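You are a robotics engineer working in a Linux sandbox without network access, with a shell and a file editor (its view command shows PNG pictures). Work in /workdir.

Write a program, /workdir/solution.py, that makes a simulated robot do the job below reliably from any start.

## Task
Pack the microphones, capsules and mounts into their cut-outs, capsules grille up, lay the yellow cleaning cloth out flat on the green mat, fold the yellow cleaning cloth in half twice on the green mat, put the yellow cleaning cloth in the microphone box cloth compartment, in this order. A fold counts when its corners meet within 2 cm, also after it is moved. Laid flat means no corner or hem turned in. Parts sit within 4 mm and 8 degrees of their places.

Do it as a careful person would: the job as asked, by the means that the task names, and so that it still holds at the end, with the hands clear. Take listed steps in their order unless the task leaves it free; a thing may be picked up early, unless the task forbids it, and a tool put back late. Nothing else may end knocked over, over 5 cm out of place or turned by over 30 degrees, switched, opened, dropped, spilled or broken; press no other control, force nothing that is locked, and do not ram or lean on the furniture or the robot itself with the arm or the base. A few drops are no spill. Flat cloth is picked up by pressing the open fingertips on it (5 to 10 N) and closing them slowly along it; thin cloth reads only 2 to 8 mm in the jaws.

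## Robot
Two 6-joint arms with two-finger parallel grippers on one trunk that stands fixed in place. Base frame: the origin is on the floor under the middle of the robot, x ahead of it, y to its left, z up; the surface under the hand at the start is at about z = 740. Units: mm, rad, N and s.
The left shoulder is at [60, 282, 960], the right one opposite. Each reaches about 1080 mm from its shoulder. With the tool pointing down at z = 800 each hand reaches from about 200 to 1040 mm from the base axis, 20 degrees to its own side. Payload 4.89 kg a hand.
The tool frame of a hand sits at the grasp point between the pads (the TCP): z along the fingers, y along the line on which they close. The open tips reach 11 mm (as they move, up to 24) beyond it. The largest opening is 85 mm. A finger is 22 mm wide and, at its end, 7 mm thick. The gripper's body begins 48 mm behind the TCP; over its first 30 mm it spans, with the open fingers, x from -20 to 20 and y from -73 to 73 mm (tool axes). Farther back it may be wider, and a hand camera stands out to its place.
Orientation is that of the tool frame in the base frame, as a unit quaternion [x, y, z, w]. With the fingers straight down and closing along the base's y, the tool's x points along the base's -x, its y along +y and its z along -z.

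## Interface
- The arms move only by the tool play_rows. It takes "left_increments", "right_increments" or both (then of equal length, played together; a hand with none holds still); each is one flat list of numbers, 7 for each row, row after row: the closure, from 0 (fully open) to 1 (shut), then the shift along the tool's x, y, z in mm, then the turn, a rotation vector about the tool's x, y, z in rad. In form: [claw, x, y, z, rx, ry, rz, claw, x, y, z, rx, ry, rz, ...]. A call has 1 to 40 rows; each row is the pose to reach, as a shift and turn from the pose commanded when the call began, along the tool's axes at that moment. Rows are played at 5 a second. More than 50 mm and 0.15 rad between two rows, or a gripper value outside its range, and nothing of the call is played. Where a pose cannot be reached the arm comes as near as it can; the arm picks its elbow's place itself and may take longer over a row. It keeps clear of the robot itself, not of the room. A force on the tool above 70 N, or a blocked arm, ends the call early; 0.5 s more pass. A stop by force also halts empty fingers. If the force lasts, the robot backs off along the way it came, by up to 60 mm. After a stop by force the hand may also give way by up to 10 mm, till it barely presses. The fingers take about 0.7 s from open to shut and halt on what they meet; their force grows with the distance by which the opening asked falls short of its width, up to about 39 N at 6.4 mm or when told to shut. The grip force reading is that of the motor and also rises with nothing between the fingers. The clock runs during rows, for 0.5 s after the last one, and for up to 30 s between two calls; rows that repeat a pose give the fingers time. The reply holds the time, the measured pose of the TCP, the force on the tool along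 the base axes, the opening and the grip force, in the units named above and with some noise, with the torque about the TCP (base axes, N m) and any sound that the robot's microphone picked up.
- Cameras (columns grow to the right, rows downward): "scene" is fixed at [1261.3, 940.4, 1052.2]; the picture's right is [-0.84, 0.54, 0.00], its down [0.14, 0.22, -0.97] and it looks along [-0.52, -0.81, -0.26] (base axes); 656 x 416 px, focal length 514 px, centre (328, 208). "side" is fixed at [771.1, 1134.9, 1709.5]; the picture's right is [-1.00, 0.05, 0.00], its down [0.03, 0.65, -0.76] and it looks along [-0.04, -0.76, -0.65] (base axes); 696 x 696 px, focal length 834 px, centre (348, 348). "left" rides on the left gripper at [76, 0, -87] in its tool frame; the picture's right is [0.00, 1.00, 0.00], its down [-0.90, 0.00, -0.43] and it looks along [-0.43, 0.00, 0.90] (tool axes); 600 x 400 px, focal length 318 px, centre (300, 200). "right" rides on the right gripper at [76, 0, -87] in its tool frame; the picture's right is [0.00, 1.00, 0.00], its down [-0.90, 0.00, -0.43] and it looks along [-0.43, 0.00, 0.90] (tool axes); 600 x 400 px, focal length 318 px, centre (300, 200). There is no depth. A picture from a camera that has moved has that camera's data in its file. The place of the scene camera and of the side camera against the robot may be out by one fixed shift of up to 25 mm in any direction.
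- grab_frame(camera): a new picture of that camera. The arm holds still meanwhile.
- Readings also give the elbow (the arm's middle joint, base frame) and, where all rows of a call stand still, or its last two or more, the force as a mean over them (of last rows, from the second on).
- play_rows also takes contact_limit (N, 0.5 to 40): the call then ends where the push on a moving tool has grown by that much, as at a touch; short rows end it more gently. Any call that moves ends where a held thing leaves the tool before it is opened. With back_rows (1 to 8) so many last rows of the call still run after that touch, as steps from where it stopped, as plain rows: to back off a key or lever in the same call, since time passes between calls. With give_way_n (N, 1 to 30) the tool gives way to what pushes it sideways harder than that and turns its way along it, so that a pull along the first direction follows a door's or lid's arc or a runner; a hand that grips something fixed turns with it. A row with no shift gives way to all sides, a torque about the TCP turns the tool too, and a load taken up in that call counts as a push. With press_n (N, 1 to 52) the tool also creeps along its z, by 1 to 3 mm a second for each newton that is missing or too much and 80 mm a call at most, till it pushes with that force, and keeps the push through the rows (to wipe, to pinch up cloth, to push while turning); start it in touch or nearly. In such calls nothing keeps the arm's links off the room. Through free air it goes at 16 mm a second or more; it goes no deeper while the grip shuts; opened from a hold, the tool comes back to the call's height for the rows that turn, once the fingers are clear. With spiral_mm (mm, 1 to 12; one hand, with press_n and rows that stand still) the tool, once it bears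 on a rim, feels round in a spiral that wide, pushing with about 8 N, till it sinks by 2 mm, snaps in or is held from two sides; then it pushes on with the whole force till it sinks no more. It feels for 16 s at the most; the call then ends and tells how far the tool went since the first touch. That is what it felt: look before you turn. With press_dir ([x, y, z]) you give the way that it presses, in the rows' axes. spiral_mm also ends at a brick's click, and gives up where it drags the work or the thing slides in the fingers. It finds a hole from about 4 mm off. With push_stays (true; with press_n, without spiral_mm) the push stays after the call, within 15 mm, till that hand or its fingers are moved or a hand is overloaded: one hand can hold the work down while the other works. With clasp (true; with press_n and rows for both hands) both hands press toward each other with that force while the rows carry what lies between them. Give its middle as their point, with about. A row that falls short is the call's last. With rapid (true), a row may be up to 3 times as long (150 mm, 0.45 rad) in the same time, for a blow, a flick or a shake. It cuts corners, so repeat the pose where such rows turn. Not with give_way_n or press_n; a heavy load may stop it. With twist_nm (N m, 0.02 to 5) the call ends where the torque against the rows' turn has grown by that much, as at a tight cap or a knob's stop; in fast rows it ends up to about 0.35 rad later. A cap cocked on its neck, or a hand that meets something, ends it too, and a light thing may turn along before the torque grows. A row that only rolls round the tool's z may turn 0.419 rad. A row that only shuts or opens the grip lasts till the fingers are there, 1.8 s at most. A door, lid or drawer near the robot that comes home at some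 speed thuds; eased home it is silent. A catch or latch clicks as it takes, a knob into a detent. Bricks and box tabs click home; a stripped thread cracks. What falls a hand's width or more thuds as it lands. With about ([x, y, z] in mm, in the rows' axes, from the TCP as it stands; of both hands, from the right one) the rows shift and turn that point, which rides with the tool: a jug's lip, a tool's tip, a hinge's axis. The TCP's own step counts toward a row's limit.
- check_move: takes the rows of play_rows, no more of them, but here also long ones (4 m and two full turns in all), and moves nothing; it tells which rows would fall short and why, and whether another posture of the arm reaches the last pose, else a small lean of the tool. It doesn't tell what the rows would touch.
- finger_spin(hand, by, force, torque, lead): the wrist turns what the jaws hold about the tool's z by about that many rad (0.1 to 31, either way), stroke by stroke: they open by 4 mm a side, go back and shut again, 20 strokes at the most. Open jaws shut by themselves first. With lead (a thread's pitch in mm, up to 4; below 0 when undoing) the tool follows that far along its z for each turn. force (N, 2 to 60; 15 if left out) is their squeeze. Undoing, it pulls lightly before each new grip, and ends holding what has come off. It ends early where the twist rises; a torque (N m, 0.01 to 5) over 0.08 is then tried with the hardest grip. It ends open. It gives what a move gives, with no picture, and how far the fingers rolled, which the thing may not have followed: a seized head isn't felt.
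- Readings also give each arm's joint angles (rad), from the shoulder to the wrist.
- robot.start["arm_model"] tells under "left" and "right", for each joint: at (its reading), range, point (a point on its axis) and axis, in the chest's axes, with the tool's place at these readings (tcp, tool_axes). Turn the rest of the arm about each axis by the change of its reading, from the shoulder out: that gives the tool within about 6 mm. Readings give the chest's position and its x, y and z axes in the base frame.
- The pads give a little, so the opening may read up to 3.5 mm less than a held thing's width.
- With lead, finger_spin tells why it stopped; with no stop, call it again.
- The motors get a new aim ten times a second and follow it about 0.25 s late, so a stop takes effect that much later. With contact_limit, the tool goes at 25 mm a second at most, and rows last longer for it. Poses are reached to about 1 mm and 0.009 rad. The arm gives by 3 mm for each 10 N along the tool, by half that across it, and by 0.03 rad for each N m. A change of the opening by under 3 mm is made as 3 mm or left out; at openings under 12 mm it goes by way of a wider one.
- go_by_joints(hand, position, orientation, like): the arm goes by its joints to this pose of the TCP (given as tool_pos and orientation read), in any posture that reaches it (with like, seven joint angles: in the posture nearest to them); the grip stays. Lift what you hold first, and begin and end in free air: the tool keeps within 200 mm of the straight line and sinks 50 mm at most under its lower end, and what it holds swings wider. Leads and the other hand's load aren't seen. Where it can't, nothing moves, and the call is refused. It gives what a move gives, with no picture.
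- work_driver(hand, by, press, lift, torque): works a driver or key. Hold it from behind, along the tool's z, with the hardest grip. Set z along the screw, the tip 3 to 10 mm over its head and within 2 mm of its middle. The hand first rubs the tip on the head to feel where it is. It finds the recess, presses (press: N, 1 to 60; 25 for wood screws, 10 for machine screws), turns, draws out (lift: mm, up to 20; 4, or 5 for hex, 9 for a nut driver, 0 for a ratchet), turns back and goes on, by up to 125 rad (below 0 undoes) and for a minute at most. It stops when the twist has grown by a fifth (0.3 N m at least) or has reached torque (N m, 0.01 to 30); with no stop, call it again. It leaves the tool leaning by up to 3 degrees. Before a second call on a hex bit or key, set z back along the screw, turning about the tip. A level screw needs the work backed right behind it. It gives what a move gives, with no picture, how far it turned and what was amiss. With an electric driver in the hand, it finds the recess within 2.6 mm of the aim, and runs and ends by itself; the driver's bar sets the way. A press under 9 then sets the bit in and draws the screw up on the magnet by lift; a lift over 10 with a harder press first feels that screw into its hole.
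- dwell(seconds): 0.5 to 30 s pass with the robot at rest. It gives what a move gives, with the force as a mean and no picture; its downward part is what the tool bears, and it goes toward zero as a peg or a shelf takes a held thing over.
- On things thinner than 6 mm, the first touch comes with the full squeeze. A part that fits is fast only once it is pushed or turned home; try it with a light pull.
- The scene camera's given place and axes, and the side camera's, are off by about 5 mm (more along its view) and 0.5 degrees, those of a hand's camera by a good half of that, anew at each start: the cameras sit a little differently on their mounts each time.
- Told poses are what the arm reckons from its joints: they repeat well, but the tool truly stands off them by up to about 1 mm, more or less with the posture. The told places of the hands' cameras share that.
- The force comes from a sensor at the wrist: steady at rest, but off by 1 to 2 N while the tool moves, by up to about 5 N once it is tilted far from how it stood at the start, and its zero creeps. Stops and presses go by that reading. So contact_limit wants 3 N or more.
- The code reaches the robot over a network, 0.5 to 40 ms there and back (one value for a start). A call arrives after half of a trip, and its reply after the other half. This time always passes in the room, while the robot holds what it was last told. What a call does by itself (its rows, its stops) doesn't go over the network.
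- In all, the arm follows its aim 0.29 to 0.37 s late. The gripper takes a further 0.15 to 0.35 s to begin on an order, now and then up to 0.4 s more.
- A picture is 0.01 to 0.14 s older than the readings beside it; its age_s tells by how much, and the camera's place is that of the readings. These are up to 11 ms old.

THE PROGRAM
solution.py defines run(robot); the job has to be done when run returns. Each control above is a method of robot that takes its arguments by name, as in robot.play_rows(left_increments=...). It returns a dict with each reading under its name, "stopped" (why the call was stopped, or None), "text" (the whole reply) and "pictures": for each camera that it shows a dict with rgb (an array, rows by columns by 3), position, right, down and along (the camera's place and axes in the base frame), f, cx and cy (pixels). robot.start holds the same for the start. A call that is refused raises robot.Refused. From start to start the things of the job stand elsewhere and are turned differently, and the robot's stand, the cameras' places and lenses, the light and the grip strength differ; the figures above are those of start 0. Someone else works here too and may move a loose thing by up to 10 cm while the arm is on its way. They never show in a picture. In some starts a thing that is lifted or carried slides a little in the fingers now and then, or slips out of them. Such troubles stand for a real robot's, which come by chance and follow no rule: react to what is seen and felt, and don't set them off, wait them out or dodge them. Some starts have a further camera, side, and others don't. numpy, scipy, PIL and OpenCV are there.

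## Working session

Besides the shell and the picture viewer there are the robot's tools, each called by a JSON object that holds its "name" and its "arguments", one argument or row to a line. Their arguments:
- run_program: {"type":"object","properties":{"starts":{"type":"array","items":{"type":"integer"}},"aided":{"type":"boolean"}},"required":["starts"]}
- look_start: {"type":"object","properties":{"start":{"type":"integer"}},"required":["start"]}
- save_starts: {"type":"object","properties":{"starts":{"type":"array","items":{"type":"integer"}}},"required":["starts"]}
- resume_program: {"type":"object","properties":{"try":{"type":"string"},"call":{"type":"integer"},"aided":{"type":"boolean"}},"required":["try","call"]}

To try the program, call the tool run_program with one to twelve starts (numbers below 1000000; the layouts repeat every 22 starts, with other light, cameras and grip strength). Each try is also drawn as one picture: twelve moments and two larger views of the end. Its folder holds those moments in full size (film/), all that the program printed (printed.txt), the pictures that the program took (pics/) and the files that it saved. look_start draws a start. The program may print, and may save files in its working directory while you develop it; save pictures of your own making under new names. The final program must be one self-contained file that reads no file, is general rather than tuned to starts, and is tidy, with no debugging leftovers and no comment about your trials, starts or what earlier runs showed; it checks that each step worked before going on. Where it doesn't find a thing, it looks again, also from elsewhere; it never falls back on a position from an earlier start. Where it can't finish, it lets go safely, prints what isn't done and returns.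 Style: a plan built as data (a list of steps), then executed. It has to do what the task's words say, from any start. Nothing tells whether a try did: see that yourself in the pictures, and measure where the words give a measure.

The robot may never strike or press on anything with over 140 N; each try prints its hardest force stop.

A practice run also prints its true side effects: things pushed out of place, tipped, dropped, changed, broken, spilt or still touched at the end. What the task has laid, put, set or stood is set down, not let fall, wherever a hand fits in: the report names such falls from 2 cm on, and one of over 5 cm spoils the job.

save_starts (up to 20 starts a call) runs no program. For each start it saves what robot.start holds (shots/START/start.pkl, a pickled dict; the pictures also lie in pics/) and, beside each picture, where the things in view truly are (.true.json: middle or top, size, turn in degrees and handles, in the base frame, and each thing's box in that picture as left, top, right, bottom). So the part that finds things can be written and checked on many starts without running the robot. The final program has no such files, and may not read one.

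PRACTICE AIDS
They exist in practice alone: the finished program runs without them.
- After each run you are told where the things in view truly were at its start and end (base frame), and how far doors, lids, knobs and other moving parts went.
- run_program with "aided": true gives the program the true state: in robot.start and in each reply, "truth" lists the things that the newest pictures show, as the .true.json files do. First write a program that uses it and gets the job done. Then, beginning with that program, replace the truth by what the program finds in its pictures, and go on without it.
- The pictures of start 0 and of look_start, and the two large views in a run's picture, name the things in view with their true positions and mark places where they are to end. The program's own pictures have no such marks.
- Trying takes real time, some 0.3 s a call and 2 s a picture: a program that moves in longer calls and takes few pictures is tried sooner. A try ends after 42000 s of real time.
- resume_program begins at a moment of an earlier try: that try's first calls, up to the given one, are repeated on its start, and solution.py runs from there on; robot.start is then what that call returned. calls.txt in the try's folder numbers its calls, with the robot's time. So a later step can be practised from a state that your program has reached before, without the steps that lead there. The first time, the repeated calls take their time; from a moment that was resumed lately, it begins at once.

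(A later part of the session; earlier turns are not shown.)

View /workdir/v/b.jpg

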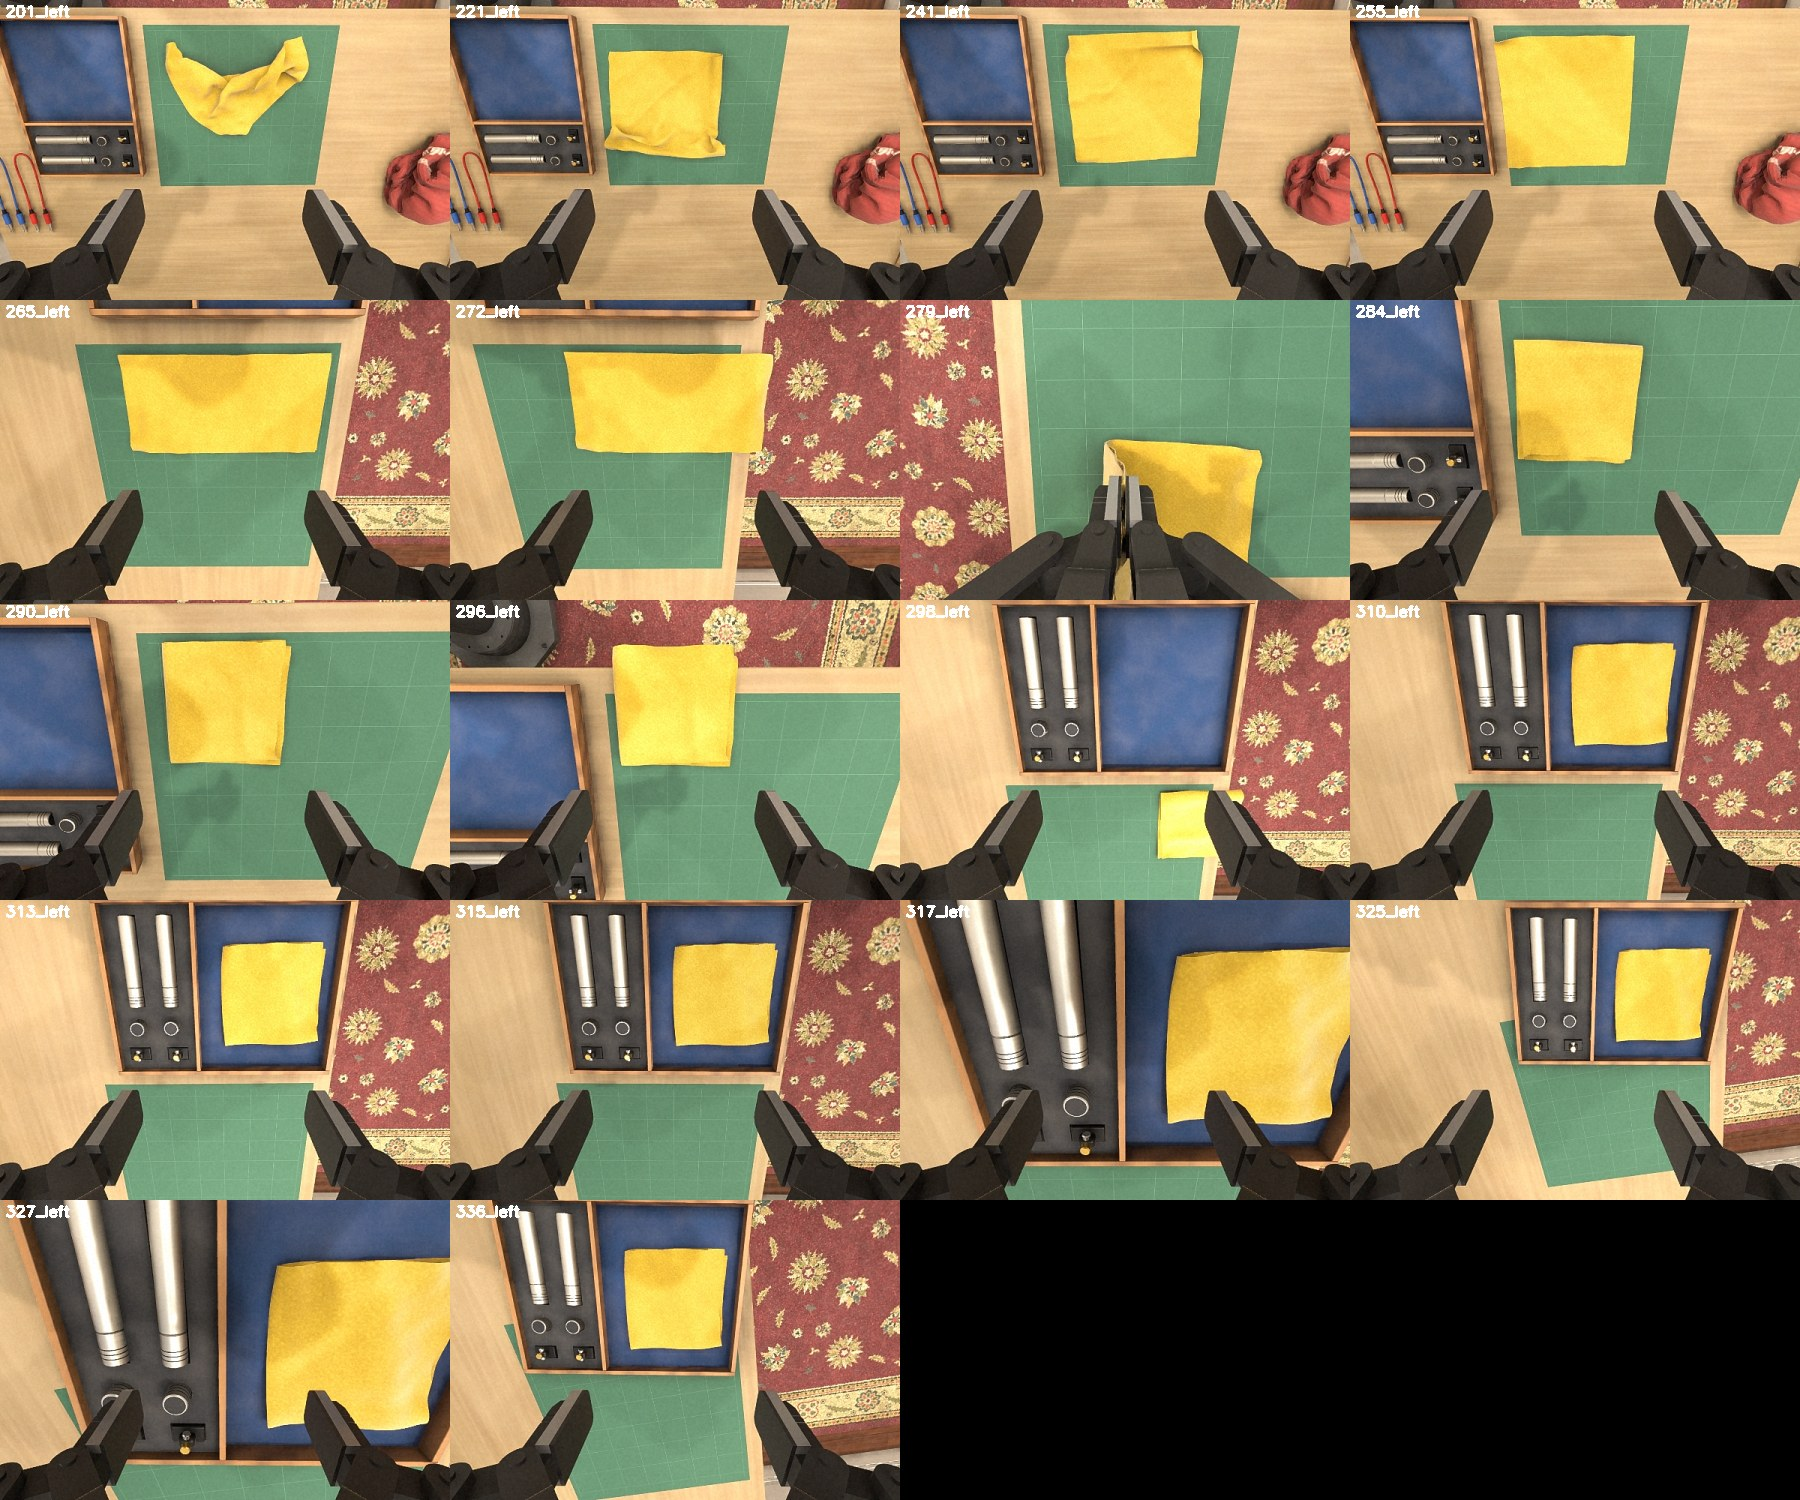

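View /workdir/v/a.jpg

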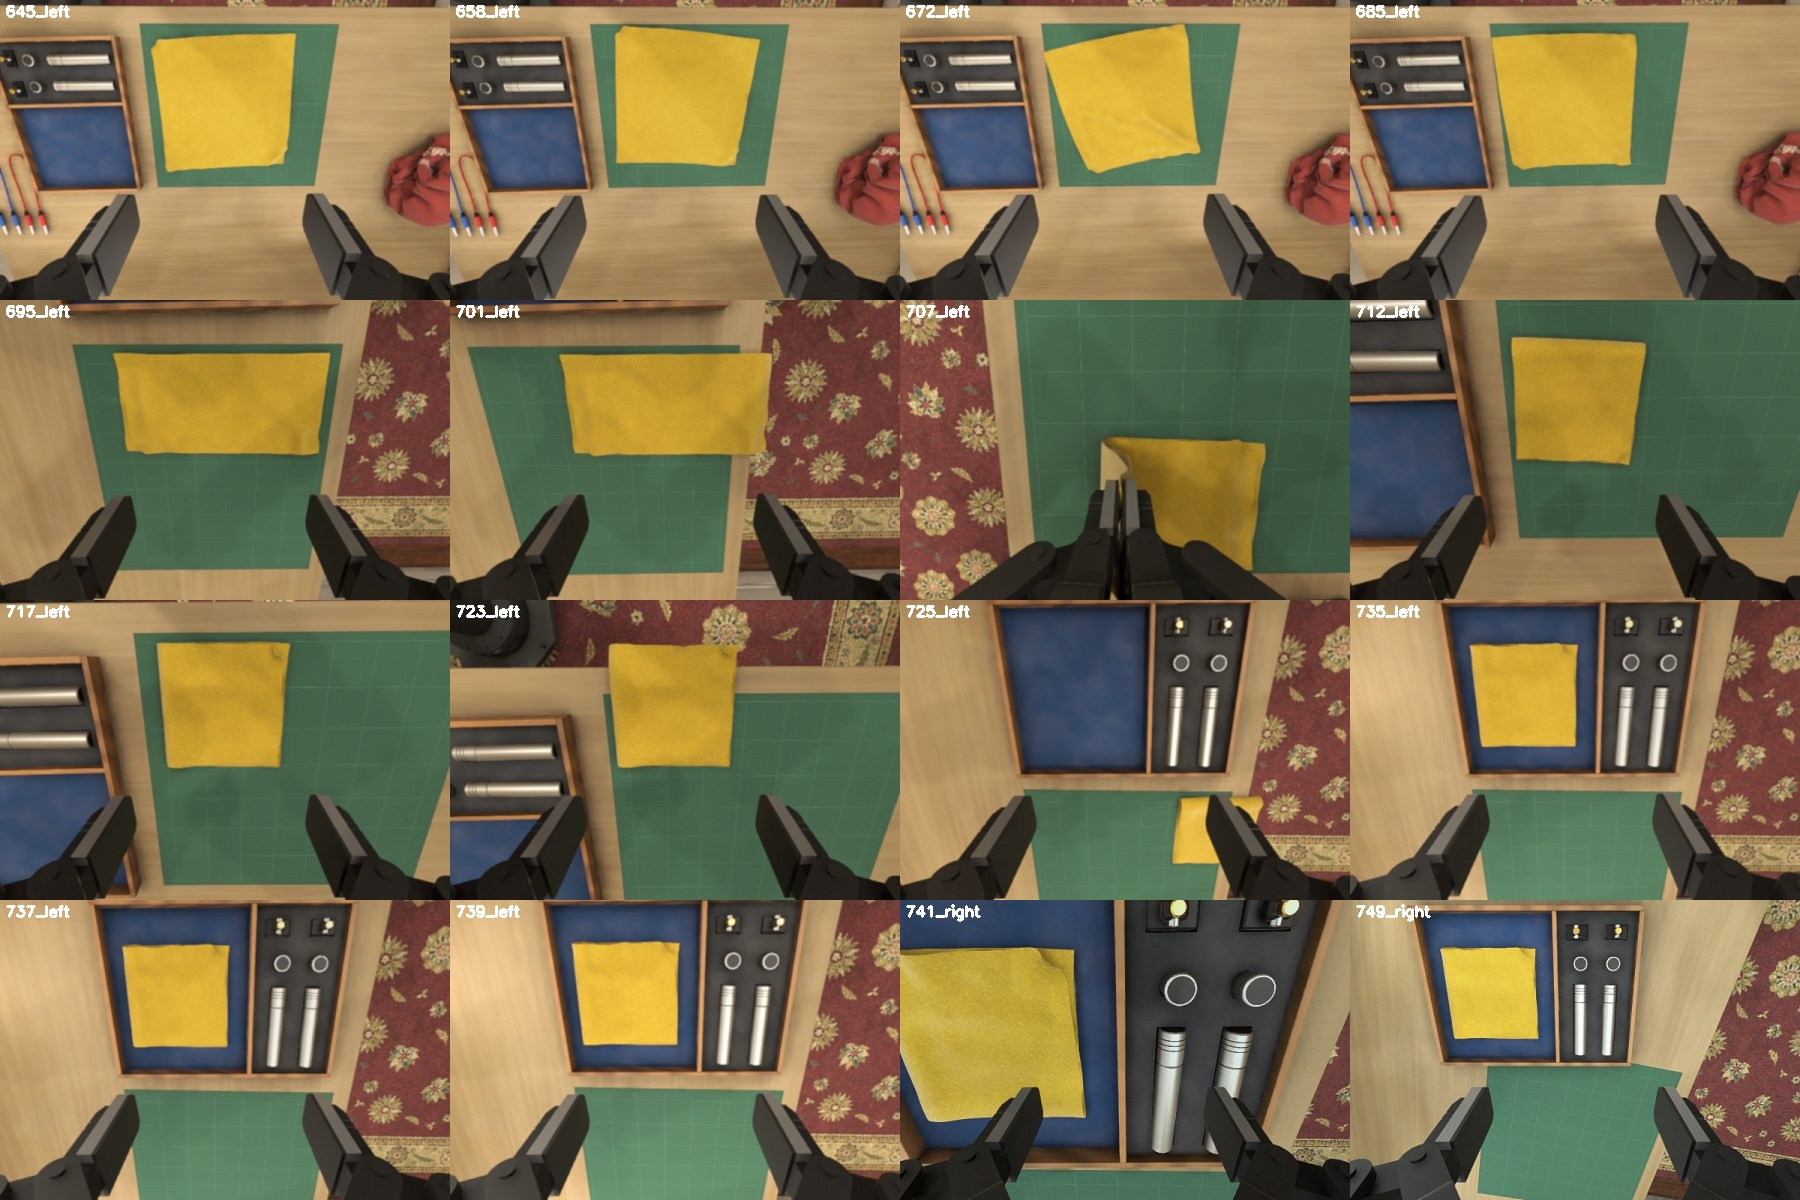

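```bash
cd /workdir && cat fin/d_cloth.py fin/e_scene.py
```

```text
# ---------------------------------------------------------------- the mat and the cloth

MAT_HALF = (185.0, 200.0)         # the mat's x points away from the robot, its y to the left
SIDE = 292.0                      # of the square cloth


def find_mat(picture, around):
    """Pose of the mat and the share of its edge that the picture confirms."""
    def pattern(x, y):
        beyond = np.maximum(abs(x) - MAT_HALF[0], abs(y) - MAT_HALF[1])
        return [(beyond < 0) - 3.0 * ((beyond > 0) & (beyond < 30)), -3.0 * (beyond < 0)]

    pose = match(picture, around, 250, 0.0, ("green", "wood"), pattern, 0.2)
    if pose is None:
        return None, 0.0
    outline = np.array(rectangle((0, 0), MAT_HALF, 10, 20, (0, 0), "red"))
    fits = [fit_outline([picture], outline, pose + [0, 0, yaw], (12, 6, 3))[:2] for yaw in (0, np.pi / 2)]
    pose, share = max(fits, key=lambda fit: fit[1])
    return pose + [0, 0, np.pi * (heading(pose[2]) @ at(pose, 0) < 0)], share


def find_front_edge(picture, mat):
    """The mat's x at which the table ends before it, or None."""
    x, y = np.meshgrid(-MAT_HALF[0] - 5 - np.arange(150.0), np.arange(-MAT_HALF[1], MAT_HALF[1], 3.0))
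    pixels = project(picture, placed(mat, np.dstack([x, y, 0 * x])))
    rgb = sample(picture["rgb"].astype(np.float32), pixels)
    rows = (in_sight(picture, pixels) & (rgb[..., 1] - rgb[..., 2] < 0.19 * rgb.sum(2)))[:, :60].all(1)
    if rows.sum() < 15:
        return None
    profile = np.median(rgb[rows], axis=0)
    change = np.linalg.norm(profile[4:] - profile[:-4], axis=1)
    first = np.argmax(change > 0.5 * change.max())
    return x[0, 2 + first + change[first:first + 6].argmax()] if change.max() > 30 else None


def cloth_chart(*view):
    """A chart in which overexposed cloth has its hue again; it is known by having less blue than the mat."""
    chart = Chart(*view)
    mat = chart.shows("green")
    blue = np.median(chart.rgb[mat, 2]) if mat.sum() > 500 else 180.0
    chart.hue[(chart.rgb[..., :2].min(2) > 240) & (chart.rgb[..., 2] < 0.88 * blue)] = (0.48, 0.39, 0.13)
    return chart


def yellow_area(picture, around, half=450.0, height=1.0):
    """The outline of the largest yellow area as points 1 mm apart, and whether all of it is in sight."""
    chart = cloth_chart(picture, np.r_[around[:2], 0.0], half, height, half / 450.0)
    found = blobs(ndimage.binary_opening(chart.shows("yellow"), iterations=2), 1500)
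    ground = chart.shows("green", "wood")
    if not found or not ground.any():
        return None, False
    red, green, blue = np.moveaxis(chart.hue, 2, 0)
    pale = chart.seen & (green - blue > np.median((green - blue)[ground]) + 0.05) & (red - green < 0.8 * (green - blue))
    yellow = np.any(found, axis=0)
    mask = blobs(ndimage.binary_closing(pale & ndimage.binary_dilation(yellow, iterations=40), iterations=2) | yellow, 1)[0]
    contour = max(cv2.findContours(mask.astype(np.uint8), cv2.RETR_EXTERNAL, cv2.CHAIN_APPROX_NONE)[0], key=len)
    points = chart.point(ndimage.gaussian_filter1d(contour[::-1, 0].astype(float), 1.0, axis=0, mode="wrap"))
    way = np.r_[0, np.cumsum(np.linalg.norm(np.diff(points, axis=0), axis=1))]
    points = np.stack([np.interp(np.arange(way[-1]), way, axis) for axis in points.T], 1)
    return points, not (mask & ~ndimage.binary_erosion(chart.seen, iterations=3)).any()


def bare_table(picture, mat, box):
    """A chart round the mat, and its cells on which nothing but the box stands."""
    chart = Chart(picture, mat, 760.0, 0.0, 2.0)
    wood, light, warmth = chart.shows("wood"), chart.rgb.sum(2), cv2.blur(chart.hue[..., 0] - chart.hue[..., 2], (3, 3))
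    beside = wood & (clearance(chart.points, box, BOX_HALF) < 100)
    bare = wood & (light > 0.5 * np.median(light[beside])) & (warmth > 0.7 * np.median(warmth[beside]))
    bare |= clearance(chart.points, mat, MAT_HALF) < 8
    solid = placed(box, [(x * BOX_HALF[0], y * BOX_HALF[1], z) for x in (-1, 1) for y in (-1, 1) for z in (0, RIM + 8)])
    hull = cv2.convexHull(chart.cell(on_level(picture, project(picture, solid), TABLE)).round().astype(np.int32))
    hidden = cv2.fillConvexPoly(np.zeros(bare.shape, np.uint8), hull, 1)
    return chart, bare & ~chart.shows("yellow") | ndimage.binary_dilation(hidden, iterations=4)


Corner = namedtuple("Corner", "point out angle gap hems lengths")


def straight_run(points):
    """A point on, the direction of and the length of the straight line with which these points begin."""
    best = None
    for count in range(20, len(points), 4):
        part = points[5:count]
        middle = part.mean(0)
        along = np.linalg.svd(part - middle, full_matrices=False)[2][0]
        if best and abs((part - middle) @ np.cross(UP, along)).max() > 1.5 + 0.012 * count:
            break
        if count <= 40:
            line = middle, along * np.sign(along @ (part[-1] - part[0]))
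        best = (*line, float(count))
    return best


def corners_of(outline):
    """The outline's tips; `gap` tells by how much a tip falls short of the point where its two sides meet."""
    before, after = np.roll(outline, 16, 0) - outline, np.roll(outline, -16, 0) - outline
    bend = np.pi - np.arctan2(np.cross(after, before)[:, 2], (after * before).sum(1)) % (2 * np.pi)
    corners = []
    for index in np.flatnonzero((bend > 0.6) & (bend == ndimage.maximum_filter1d(bend, 25, mode="wrap"))):
        ahead = np.roll(outline, -index, 0)
        (first, one, long_one), (second, other, long_other) = (straight_run(way[:330]) for way in (ahead, ahead[::-1]))
        meet = first + one * np.cross(second - first, other)[2] / max(np.cross(one, other)[2], 0.2)
        out = unit(np.cross(other - one, UP)) * -1.0
        gap = (meet - ahead[0]) @ out
        point = meet if np.linalg.norm(meet - ahead[0]) < 5 else ahead[0]
        corners.append(Corner(point, out, np.arccos(np.clip(one @ other, -1, 1)), gap, (one, other), (long_one, long_other)))
    return corners


def edge_point(path, distance, sense):
    """The first point of the outline, walked in this sense, that lies so far from its beginning, as a tip that is no corner."""
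    index = int(np.argmax(np.linalg.norm(path - path[0], axis=1) > distance))
    along = sense * unit(path[(index + 15) % len(path)] - path[index - 15])
    return Corner(path[index], np.cross(along, UP), np.pi, 0.0, (along, -along), (0.0, 0.0))


def trueness(corner):
    """From 0 to 1: how much the tip looks like a corner of the cloth itself."""
    square = np.exp(-((corner.angle - np.pi / 2) / 0.3) ** 2)
    sharp = np.exp(-(max(corner.gap - 2.0, 0.0) / 3.0) ** 2)
    return square * sharp * np.sqrt(np.minimum(corner.lengths, 80).sum() / 160)


def area_of(outline):
    return abs(np.cross(outline - outline[0], np.roll(outline, 1, 0) - outline[0])[:, 2].sum()) / 2


def quadrangle(outline, mat):
    """Corners where the sides of an open or folded cloth meet: near right, far right, far left and near left."""
    flat = within(mat, outline)[:, :2]
    rough = cv2.boxPoints(cv2.minAreaRect(np.float32(flat)))
    rough = rough[np.argsort([angle_of(point - rough.mean(0)) for point in rough])]
    lines = []
    for start, end in zip(np.roll(rough, 1, 0), rough):
        length = np.linalg.norm(end - start)
        along, off = ((flat - start) @ axis for axis in (unit(end - start), unit(end - start)[::-1] * [-1, 1]))
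        near = flat[(abs(along - length / 2) < length / 2 - 15) & (abs(off) < 45)]
        dx, dy, x, y = cv2.fitLine(np.float32(near if len(near) > 10 else [start, end]), cv2.DIST_HUBER, 1.5, 0.01, 0.01).ravel()
        lines.append(np.cross([x, y, 1.0], [x + dx, y + dy, 1.0]))
    meets = np.cross(lines, np.roll(lines, -1, 0))
    points = placed(mat, np.c_[meets[:, :2] / meets[:, 2:], np.zeros(4)])
    corners = []
    for point, *others in zip(points, np.roll(points, -1, 0), np.roll(points, 1, 0)):
        hems = [unit(other - point) for other in others]
        out = -unit(hems[0] + hems[1])
        corners.append(Corner(point, out, np.arccos(hems[0] @ hems[1]), -((outline - point) @ out).max(),
                              hems, [np.linalg.norm(other - point) for other in others]))
    return corners


# ---------------------------------------------------------------- looking

HOVER = 78.0                      # the open fingertips over the table, for a close look into the box


def must(stopped):
    if stopped:
        raise Halt(stopped)


class Scene:
    """Takes the hands' cameras round, and keeps where the box, the mat and the cloth were last seen."""

    def __init__(self, robot):
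        self.rig = Rig(robot)
        self.arms = self.rig.arms
        self.errors = {}
        self.packed = set()
        self.box = self.mat = self.edge = self.cloth = self.last_outline = None

    def on_mat(self, x, y, z=0.0):
        return placed(self.mat, [x, y, z])

    def rest_pose(self, hand):
        base = self.arms[hand].base
        return at(base + [340.0, -0.1 * base[1], 0.0], TABLE + 300), tool_down(0.0), FULL_OPEN

    def make_room(self):
        """Moves the hands apart, the way that leaves the most room between the arms."""
        shifts = [{hand: [(arm.tip + sign * 70 * heading(angle) + 30 * UP, arm.axes, arm.opening)]
                   for sign, (hand, arm) in zip((1, -1), self.arms.items())} for angle in np.arange(12) * np.pi / 6]
        for shift in sorted(shifts, key=self.rig.gap, reverse=True)[:3]:
            if not self.rig.move(**shift):
                return

    def travel(self, hand, tip, axes, opening):
        """Through free air to this pose, while the other hand goes to rest; tells whether it got there."""
        def move(names):
            ways = {}
            for name in names:
                arm, goal = self.arms[name], (tip, axes, opening) if name == hand else self.rest_pose(name)
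                if name == hand or np.linalg.norm(goal[0] - arm.tip) > 10:
                    ways[name] = [(at(arm.tip, max(min(goal[0][2], TABLE + 110), arm.tip[2])),), goal]
            return ways and self.rig.move(hold=2, **ways)

        for least in (50, 150):
            if self.rig.gap({}) < least:
                self.make_room()
            for order in ([HANDS], [[other_than(hand)], [hand]], [[hand], [other_than(hand)]]):
                if not any(map(move, order)):
                    self.arms[hand].sync(self.rig.reply)
                    return True
        return False

    def go(self, hand, tip, axes, opening=FULL_OPEN):
        if not self.travel(hand, tip, axes, opening):
            raise Halt(f"the {hand} hand is held up on its way")

    def picture(self, hand):
        picture = dict(self.rig.picture(hand), opening=self.arms[hand].opening)
        return remounted(picture, self.errors.get(hand, np.zeros(6)))

    def look(self, hand, target, height, yaw=None):
        """A picture from so high over the table, with the target in the middle of the free view."""
        arm = self.arms[hand]
        bearing = arm.bearing(at(target, 0))
        views = []
        for lean, lower in itertools.product(np.arange(-0.3, 0.61, 0.03), (0, 40, 80, 120, 200)):
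            axes = turn(np.cross(heading(bearing), UP) * lean) @ tool_down(bearing if yaw is None else yaw, -0.1)
            ray = axes @ unit([-0.215, 0.0, 1.0])
            tip = at(target, TABLE) + ray * max(height - lower, 200) / ray[2] - axes @ CAMERA
            views.append((abs(lean) + lower / 250 + 9 * (not arm.reaches(tip, axes, 8.0)), tip, axes))
        _, tip, axes = min(views, key=lambda view: view[0])
        self.go(hand, tip, axes)
        return self.picture(hand)

    def scan(self):
        """Pictures of the table from high up near the robot, one after the other."""
        for hand, yaw, lean in [("left", -0.4, 0.15), ("right", 0.3, 0.15), ("left", 0.4, 0.15),
                                ("right", -0.4, 0.15), ("left", -1.2, -0.2), ("left", 1.2, -0.2)]:
            self.go(hand, at(self.arms[hand].base * [1, 0.55, 1] + [440.0, 0, 0], TABLE + 430), tool_down(yaw, lean))
            yield self.picture(hand)

    def nearer_hand(self, point):
        return min(HANDS, key=lambda hand: np.linalg.norm(point[:2] - self.arms[hand].base[:2]) - 120 * (hand == "left"))

    def locate_box(self):
        for picture in self.scan():
            rough = find_box(picture, [650, 0], 600)
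            if rough is None:
                continue
            near = self.look(self.nearer_hand(rough), rough, 400)
            rough = find_box(near, rough, 150)
            if rough is not None:
                box, share, _ = fit_outline([near], box_outline(self.packed), rough, (8, 4, 2))
                log("box", box, share)
                if share > 0.5:
                    self.box = box
                    return self.calibrate(self.nearer_hand(box))
        raise Halt("the box is not to be seen")

    def calibrate(self, hand):
        """Finds, once, how the hand's camera truly sits, from views of the box with the hand turned and shifted."""
        if hand in self.errors:
            return
        arm, spot = self.arms[hand], placed(self.box, [0, -70, HOVER])
        ahead = heading(arm.bearing(spot))
        while arm.posture(spot, tool_down(0.0))[0] > arm.LONGEST - 25:
            spot = spot - 10 * ahead
        aside, pictures = 80 * np.cross(UP, ahead), []
        for shift, yaw in [(0, -1.7), (aside + 60 * UP, 0), (0, 0), (60 * UP - aside, 0), (0, 1.7)]:
            self.go(hand, spot + shift, tool_down(angle_of(ahead) + yaw))
            pictures.append(self.picture(hand))
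        box, share, error = fit_outline(pictures, box_outline(self.packed), self.box, (14, 7, 3, 2), True)
        log("calib", hand, box[:2], np.degrees(box[2]).round(2), round(share, 2), error[:3], np.degrees(error[3:]).round(2).tolist())
        if share < 0.62:
            raise Halt("the views of the box do not agree")
        self.box, self.errors[hand] = box, error

    def track_box(self, picture):
        """Updates the box's pose; False if the picture does not show it where it was."""
        box, share, _ = fit_outline([picture], box_outline(self.packed), self.box, (5, 3, 2))
        log("track", (box - self.box)[:2], np.degrees(box[2] - self.box[2]).round(2), round(share, 2))
        if share > 0.4:
            self.box = box
        return share > 0.4

    def inspect(self, attempt=0):
        """A picture of the whole box; each further attempt looks from elsewhere."""
        for _ in range(3):
            hand = min(self.errors, key=lambda name: np.linalg.norm(self.arms[name].base[:2] - self.box[:2]))
            bearing = self.arms[hand].bearing(at(self.box, 0))
            spot = placed(self.box, [0, (0, -70, 70)[attempt % 3], 0])
            picture = self.look(hand, spot, 375 + 40 * (attempt % 2), bearing + wrap(self.box[2] - bearing, np.pi))
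            if self.track_box(picture):
                return picture
            self.locate_box()
        raise Halt("the box is not where it seemed to be")

    def locate_mat(self):
        if "left" not in self.errors:
            self.inspect()
            self.calibrate("left")
        for picture in self.scan():
            chart = Chart(picture, np.array([650.0, 0, 0]), 700.0, 0.0, 5.0)
            for green in blobs(chart.shows("green"), 400)[:1]:
                around = chart.points[green].mean(0)
                mat, share = find_mat(self.look("left", around, 560), around)
                log("mat", mat, share)
                if share > 0.45:
                    self.mat = mat
                    return
        raise Halt("the mat is not to be seen")

    def locate_edge(self):
        for y, quarter in ((-50, 1), (60, 1), (-100, -1), (0, 2)):
            self.edge = find_front_edge(self.look("left", self.on_mat(-60, y), 360, self.mat[2] + quarter * np.pi / 2), self.mat)
            log("edge", self.edge)
            if self.edge is not None:
                return
        raise Halt("the table's edge is not to be seen")

    def see_cloth(self, height=540.0, level=1.0, swing=0.0):
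        """The outline of the whole cloth, whose edge lies at this level, seen from so high above."""
        around = self.on_mat(0, 100) if self.cloth is None else self.cloth
        elsewhere = itertools.cycle([self.on_mat(0, 300), self.on_mat(200, 0), self.on_mat(-100, -200), at(self.box, TABLE)])
        for attempt in range(9):
            yaw = self.mat[2] + swing + (0.0, 0.7, -0.5)[attempt % 3]
            picture = self.look("left", around - height / 22 * heading(yaw), min(height + 35 * attempt, 680), yaw)
            outline, whole = yellow_area(picture, around, height=level)
            if outline is None:
                around, height = next(elsewhere), max(height, 540.0)
                continue
            self.cloth = (outline.min(0) + outline.max(0)) / 2
            if whole and np.linalg.norm(self.cloth - around) < 120:
                self.last_outline = outline
                return outline
            around = self.cloth
        raise Halt("the cloth is not to be seen")
```

```bash
cd /workdir && cat fin/b_vision.py | sed -n 1,125p; sed -n 140,238p fin/a_motion.py; cat fin/dev.py u1.py wall.py
```

```text
# ---------------------------------------------------------------- pictures

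def project(picture, points):
    """Pixels at which the picture shows these points."""
    rel = np.asarray(points, float) - picture["position"]
    depth = np.maximum(rel @ picture["along"], 1e-3)
    return np.stack([picture["cx"] + picture["f"] * (rel @ picture["right"]) / depth,
                     picture["cy"] + picture["f"] * (rel @ picture["down"]) / depth], -1) - 0.5


def rays(picture, pixels):
    pixels = np.asarray(pixels, float) + 0.5
    return (picture["along"] + (pixels[..., :1] - picture["cx"]) / picture["f"] * picture["right"]
            + (pixels[..., 1:] - picture["cy"]) / picture["f"] * picture["down"])


def on_level(picture, pixels, z):
    """Where the rays through these pixels meet the level z."""
    ray = rays(picture, pixels)
    return picture["position"] + ray * ((z - picture["position"][2]) / np.minimum(ray[..., 2:], -1e-3))


def remounted(picture, error):
    """The picture with its camera shifted and turned by this error of its mount."""
    axes = np.c_[picture["right"], picture["down"], picture["along"]]
    right, down, along = (axes @ turn(error[3:])).T
    return dict(picture, position=picture["position"] + axes @ error[:3], right=right, down=down, along=along)


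def sample(image, pixels):
    pixels = np.asarray(pixels, np.float32)
    return cv2.remap(image, pixels[..., 0], pixels[..., 1], cv2.INTER_LINEAR, borderMode=cv2.BORDER_REPLICATE)


def in_sight(picture, pixels, border=2.0):
    """Which of these pixels lie in the picture and are not hidden by the fingers."""
    height, width = picture["rgb"].shape[:2]
    column, row = pixels[..., 0], pixels[..., 1]
    inside = (column > border) & (column < width - 1 - border) & (row > border) & (row < height - 1 - border)
    side, down = (column - picture["cx"]) / picture["f"], (row - picture["cy"]) / picture["f"]
    if picture.get("opening", FULL_OPEN) < FULL_OPEN - 1:
        return inside & (down < 0.04)
    return inside & ((down < 0.125) | (abs(side) < 0.31))


def placed(pose, points):
    """Base-frame points from points given in the frame of a pose (x, y, yaw) on the table."""
    return np.asarray(points, float) @ turn(UP * pose[2]).T + at(pose, TABLE)


def within(pose, points):
    return (np.asarray(points, float) - at(pose, TABLE)) @ turn(UP * pose[2])


class Chart:
    """A picture redrawn as seen from straight above, true to scale at one height over the table."""

    def __init__(self, picture, pose, half, height=0.0, scale=2.0):
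        self.pose, self.half, self.height, self.scale = pose, half, height, scale
        count = int(round(2 * half / scale)) + 1
        self.points = self.point(np.dstack(np.meshgrid(np.arange(count), np.arange(count))))
        pixels = project(picture, self.points)
        self.seen = in_sight(picture, pixels)
        self.rgb = sample(picture["rgb"].astype(np.float32), pixels)
        self.hue = self.rgb / (self.rgb.sum(2, keepdims=True) + 10.0)

    def point(self, cells):
        flat = np.asarray(cells, float) * self.scale - self.half
        return placed(self.pose, np.concatenate([flat, np.full_like(flat[..., :1], self.height)], -1))

    def cell(self, points):
        return (within(self.pose, points)[..., :2] + self.half) / self.scale

    def shows(self, *colours):
        red, green, blue = np.moveaxis(self.hue, 2, 0)
        masks = {
            "blue": (blue - red > 0.09) & (blue - green > 0.03),
            "green": (green - red > 0.05) & (green - blue > 0.04),
            "yellow": (green - blue > 0.19) & (red > green),
            "brass": (green - blue > np.maximum(0.13, 0.07 + 0.8 * (red - green))) & (red > green),
            "wood": (red - blue > 0.09) & (green - blue > 0.025) & (green - blue < 0.17) & (red - green < 0.17),
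            "grey": (abs(red - blue) < 0.08) & (abs(green - (red + blue) / 2) < 0.03),
        }
        return self.seen & np.any([masks[colour] for colour in colours], axis=0)


def match(picture, around, half, height, colours, pattern, least):
    """The pose round this point at which the pattern's weights, one layer for each colour, suit the picture best."""
    scale, reach = 5.0, 56
    chart = Chart(picture, np.r_[around[:2], 0.0], half + scale * reach, height, scale)
    layers = [chart.shows(*colour.split()).astype(np.float32) for colour in colours]
    grid = np.dstack(np.meshgrid(*[np.arange(-reach, reach + 1) * scale] * 2))
    best, pose = least, None
    for yaw in np.radians(np.arange(0, 360, 4)):
        weights = np.float32(pattern(*np.moveaxis(grid @ turn(UP * yaw)[:2, :2], 2, 0)))
        score = sum(cv2.matchTemplate(layer, weight, cv2.TM_CCORR) for layer, weight in zip(layers, weights))
        _, top, _, cell = cv2.minMaxLoc(score / np.maximum(weights, 0).sum())
        if top > best:
            best, pose = top, np.r_[chart.point(np.add(cell, reach))[:2], yaw]
    return pose


def blobs(mask, least):
    """The connected parts of the mask with at least so many cells, largest first."""
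    labels, _ = ndimage.label(mask)
    sizes = np.bincount(labels.ravel())[1:]
    return [labels == index + 1 for index in np.argsort(-sizes) if sizes[index] >= least]


# ---------------------------------------------------------------- outlines

SHADES = {"red": (1, 0, 0), "less red": (-1, 0, 0), "blue": (0, 0, 1), "warm": (0.5, 0, -0.5), "cool": (-0.7, 0, 0.7)}


def side(start, end, count, heights, shade):
    """Points of a straight edge with the outside to its right.

    Each is (x, y, normal x, normal y, height seen from outside, height seen from inside, shade),
    where the shade is the mix of colours that is stronger on the outside.
    """
    normal = np.cross(unit(at(np.subtract(end, start), 0)), UP)[:2]
    return [(*point, *normal, *heights, *SHADES[shade]) for point in np.linspace(start, end, count)]

        inward = np.cross(ahead, UP) * self.offset
        links = [(np.r_[[wrist, (wrist + end) / 2], np.linspace(end, elbow, 7)], 52.0),
                 (np.array([elbow + inward / 2]), 100.0), (inward + np.linspace(elbow, 0 * elbow, 7), 90.0)]
        return np.concatenate([hand] + [np.c_[self.base + points, np.full(len(points), radius)] for points, radius in links])

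    def spelled(self, tip, axes):
        """A pose as tip, lean and yaw; between two of them the roll goes the way round that the last joint allows."""
        lean = unit(np.cross(-UP, axes[:, 2])) * np.arccos(np.clip(-axes[2, 2], -1.0, 1.0))
        free = self.bearing(tip) + wrap(self.posture(tip, axes)[1])
        return np.r_[tip, lean, free + wrap(angle_of(-(turn(-lean) @ axes)[:, 0]) - free)]


class Rig:
    """Moves the fingertips of one or both hands through waypoints in the base frame."""

    def __init__(self, robot):
        self.robot = robot
        self.reply = robot.start
        self.arms = {name: Arm(name, robot.start) for name in HANDS}

    def read(self, hand, what):
        return self.reply[f"{hand}_{what}"]

    def gap(self, rows):
        """The least distance between the arms in these rows; a hand without rows stands still."""
        one, other = (np.array([arm.body(*pose) for pose in rows.get(hand, [(arm.tip, arm.axes, arm.opening)])])
                      for hand, arm in self.arms.items())
        one, other = one[:, :, None], other[:, None]
        return (np.linalg.norm(one[..., :3] - other[..., :3], axis=-1) - one[..., 3] - other[..., 3]).min()

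    def rows(self, ways, step):
        """Rows (tip, axes, opening) for each hand; the hands pass their waypoints together."""
        last = {hand: (self.arms[hand].tip, self.arms[hand].axes, self.arms[hand].opening) for hand in ways}
        rows = {hand: [last[hand]] for hand in ways}
        for index in range(max(map(len, ways.values()))):
            ends = {}
            for hand, way in ways.items():
                given = tuple(way[min(index, len(way) - 1)]) + (None, None)
                goal = tuple(old if new is None else new for old, new in zip(last[hand], given))
                ends[hand] = [np.r_[self.arms[hand].spelled(*pose[:2]), pose[2]] for pose in (last[hand], goal)]
                last[hand] = goal
            count = max(max(np.linalg.norm((end - start)[:3]) / step, np.linalg.norm((end - start)[3:7]) / 0.14, 1.0)
                        for start, end in ends.values())
            for share in np.linspace(0.0, 1.0, int(np.ceil(count - 1e-6)) + 1)[1:]:
                goals = {}
                for hand, (start, end) in ends.items():
                    mix = start + share * (end - start)
                    goals[hand] = mix[:3], self.arms[hand].stretched(mix[:3], turn(mix[3:6]) @ tool_down(mix[6])), mix[7]
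                self.extend(rows, goals)
        return {hand: own[1:] for hand, own in rows.items()}

    @staticmethod
    def extend(rows, goals):
        """Adds each hand's goal to its rows, in as many steps as the robot needs."""
        starts = {hand: rows[hand][-1] for hand in goals}
        spins = {hand: Rotation.from_matrix(goals[hand][1] @ starts[hand][1].T).as_rotvec() for hand in goals}
        count = int(max(max((np.linalg.norm(goals[hand][0] - starts[hand][0]) + TIP * np.linalg.norm(spin)) / 49.5,
                            np.linalg.norm(spin) / 0.148) for hand, spin in spins.items())) + 1
        for share in np.arange(1, count + 1) / count:
            for hand, (tip, axes, opening) in starts.items():
                rows[hand].append((tip + share * (goals[hand][0] - tip), turn(share * spins[hand]) @ axes,
                                   opening + share * (goals[hand][2] - opening)))

    def play(self, rows, **options):
        """Plays the rows and returns why they were stopped, or None."""
        for first in range(0, max(map(len, rows.values())), 40):
            increments = {}
            for hand, own in rows.items():
                arm, flat = self.arms[hand], []
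                for tip, axes, opening in own[first:first + 40]:
                    flat.append(np.clip(1.0 - opening / FULL_OPEN, 0.0, 1.0))
                    flat.extend(arm.axes.T @ (tip - arm.tip - TIP * (axes[:, 2] - arm.axes[:, 2])))
                    flat.extend(Rotation.from_matrix(arm.axes.T @ axes).as_rotvec())
                increments[hand + "_increments"] = [float(value) for value in flat]
            self.reply = self.robot.play_rows(**increments, **options)
            stopped = self.reply["stopped"]
            for hand, own in rows.items():
                arm = self.arms[hand]
                arm.tip, arm.axes, arm.opening = own[first:first + 40][-1]
                miss = np.linalg.norm(arm.tip - TIP * arm.axes[:, 2] - self.read(hand, "tool_pos"))
                if miss > 15.0 and not stopped:
                    stopped = f"the {hand} hand fell short"
            if stopped or "press_n" in options:
                for hand in rows:
                    self.arms[hand].sync(self.reply)
            if stopped:
                return stopped
        return None

    def move(self, step=45.0, hold=0, options=None, **ways):
        """ways: for each hand a list of (tip, axes, opening); None keeps what was before."""
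        rows = self.rows(ways, step)
        if self.gap(rows) < min(-6.0, self.gap({}) - 3.0):
            log("MEET", round(self.gap(rows)), round(self.gap({})))
            return "the arms would meet"
        return self.play({hand: own + own[-1:] * hold for hand, own in rows.items()}, **(options or {}))

    def picture(self, camera):
        return self.robot.grab_frame(camera=camera)["pictures"][camera]


import pickle, time, traceback
np.set_printoptions(precision=1, suppress=True, linewidth=200, legacy='1.25')
_LOG = open("log.txt", "w")
def log(*a):
    print(*a, file=_LOG, flush=True)
class DevRobot:
    def __init__(s, robot):
        s.r = robot; s.start = dict(robot.start); s.start.setdefault('arm_model', {'left': {'point': [[60, 420, 0]]}, 'right': {'point': [[60, -420, 0]]}}); s.Refused = robot.Refused; s.n = 0; s.truth = robot.start.get("truth"); s.t = 0; s.last = robot.start; s.calls = 0
    def __getattr__(s, name):
        f = getattr(s.r, name)
        def g(**kw):
            r = f(**kw); s.calls += 1
            if r.get("truth"): s.truth = r["truth"]
            if "time" in r:
                rows = max([len(v) // 7 for k, v in kw.items() if k.endswith("_increments")] or [0])
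                if r["time"] - s.t < rows / 5 and not r["stopped"]: log("EARLY", r["text"].replace("\n", " | ")[:1500])
                s.t = r["time"]; s.last = r
                hs = [h for h in HANDS if h + "_increments" in kw]
                log(f"  #{s.calls} t={s.t} n={max([len(kw[h+'_increments'])//7 for h in hs] or [0])}", *[f"{h[0]} {r[h+'_tool_pos']} F{r[h+'_force']} o{r[h+'_opening']} g{r[h+'_grip_force']}" for h in hs], *([r["stopped"][:150]] if r["stopped"] else []), *[f"{k}: {v}" for k, v in r.items() if "sound" in k or "short" in k or "heard" in k])
            if name == "grab_frame":
                s.n += 1
                p = r["pictures"][kw["camera"]]
                d = {k: v for k, v in p.items() if k != "rgb"}
                d.update(png=cv2.imencode(".png", p["rgb"])[1], truth=r.get("truth"), reading={k: v for k, v in s.last.items() if k not in ("pictures", "text", "truth")}, call=s.calls)
                pickle.dump(d, open(f"p{s.n:03d}_{kw['camera']}.pkl", "wb"))
                c = s.thing("yellow cleaning cloth")
                log(f"  #{s.calls} pic p{s.n:03d} {kw['camera']}", *([np.array(c[0]["own_corners"]).astype(int).tolist(), c[0]["lies_open"], c[0]["top_z"]] if c and r.get("truth") else []))
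            return r
        return g
    def thing(s, name):
        return [x for x in (s.truth or []) if x["name"] == name]
WALL = [1e9]
def truth(scene):
    T=scene.rig.robot.thing('yellow cleaning cloth')
    return (within(scene.mat,np.array(T[0]['own_corners'],float)),T[0]['lies_open'],T[0]['top_z']-740) if T else (np.zeros((4,3)),0,0)
def stage(scene,name,outline=None):
    c,o,z=truth(scene)
    d=dict(name=name,pic=scene.rig.robot.n,t=scene.rig.robot.t,true=c.round().tolist(),open=o,top=z,spread=float(np.linalg.norm(c[:,None,:2]-c[:,:2],axis=2).max().round()),spread3=float(np.linalg.norm(c[:,None]-c,axis=2).max().round()))
    if outline is not None:
        q=quadrangle(outline,scene.mat); d.update(area=round(area_of(outline)/292**2,3),quad=[within(scene.mat,k.point)[:2].round().tolist() for k in q],gaps=[round(k.gap,1) for k in q])
    log('STAGE',d)
_see=Scene.see_cloth
def see(scene,height=540.,*a):
    if height>500 and scene.rig.robot.t>WALL[0]: raise KeyboardInterrupt
    o=_see(scene,height,*a); stage(scene,{540:'look',360:'fold1',300:'fold2'}[int(height)],o); return o
Scene.see_cloth=see
_cs=Folder.check_stowed
def cs(f):
    try: _cs(f)
    finally: stage(f.scene,'stowed')
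Folder.check_stowed=cs
def peek(f,name,cam='scene'):
    f.rig.picture(cam); c,o,z=truth(f.scene); log('PEEK',name,f.rig.robot.n,c.round().tolist(),'sp',np.linalg.norm(c[:,None]-c,axis=2).max().round(),[within(f.scene.mat,a.tip).round().tolist() for a in f.arms.values()],[f.rig.read(h,'opening') for h in HANDS])
_fo=Folder.follow
def fo(f,ways,step):
    if step==23.: peek(f,'gripped','left')
    r=_fo(f,ways,step)
    if step==23.: peek(f,'laid','left')
    return r
Folder.follow=fo
_run=run
def main(robot): _run(robot)
def run(robot):
    try: main(DevRobot(robot))
    except KeyboardInterrupt: print('out of time')
    except Exception as e: log(traceback.format_exc()); print('EXC',repr(e)[:100])
"""Loads the final-form code as a module F, with picture loader."""
import pickle,cv2,numpy as np,glob,types,sys
F=types.ModuleType('F'); src=''.join(open(f).read() for f in sorted(glob.glob('/workdir/fin/[a-j]_*.py')))
F.log=lambda *a: print(*a) if F.VERB else None; F.VERB=False
exec(compile(src,'fin','exec'),F.__dict__)
np.set_printoptions(precision=1,suppress=True,linewidth=200,legacy='1.25')
def load(f):
    d=pickle.load(open(f,'rb')); d['rgb']=cv2.imdecode(d['png'],cv2.IMREAD_COLOR)
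    for k in('position','right','down','along'): d[k]=np.array(d[k],float)
    h='left' if 'left' in f.split('/')[-1] else 'right'; d['hand']=h
    d['opening']=d['reading'].get(h+'_opening',85)
    return d
WALL[0]=1050
```

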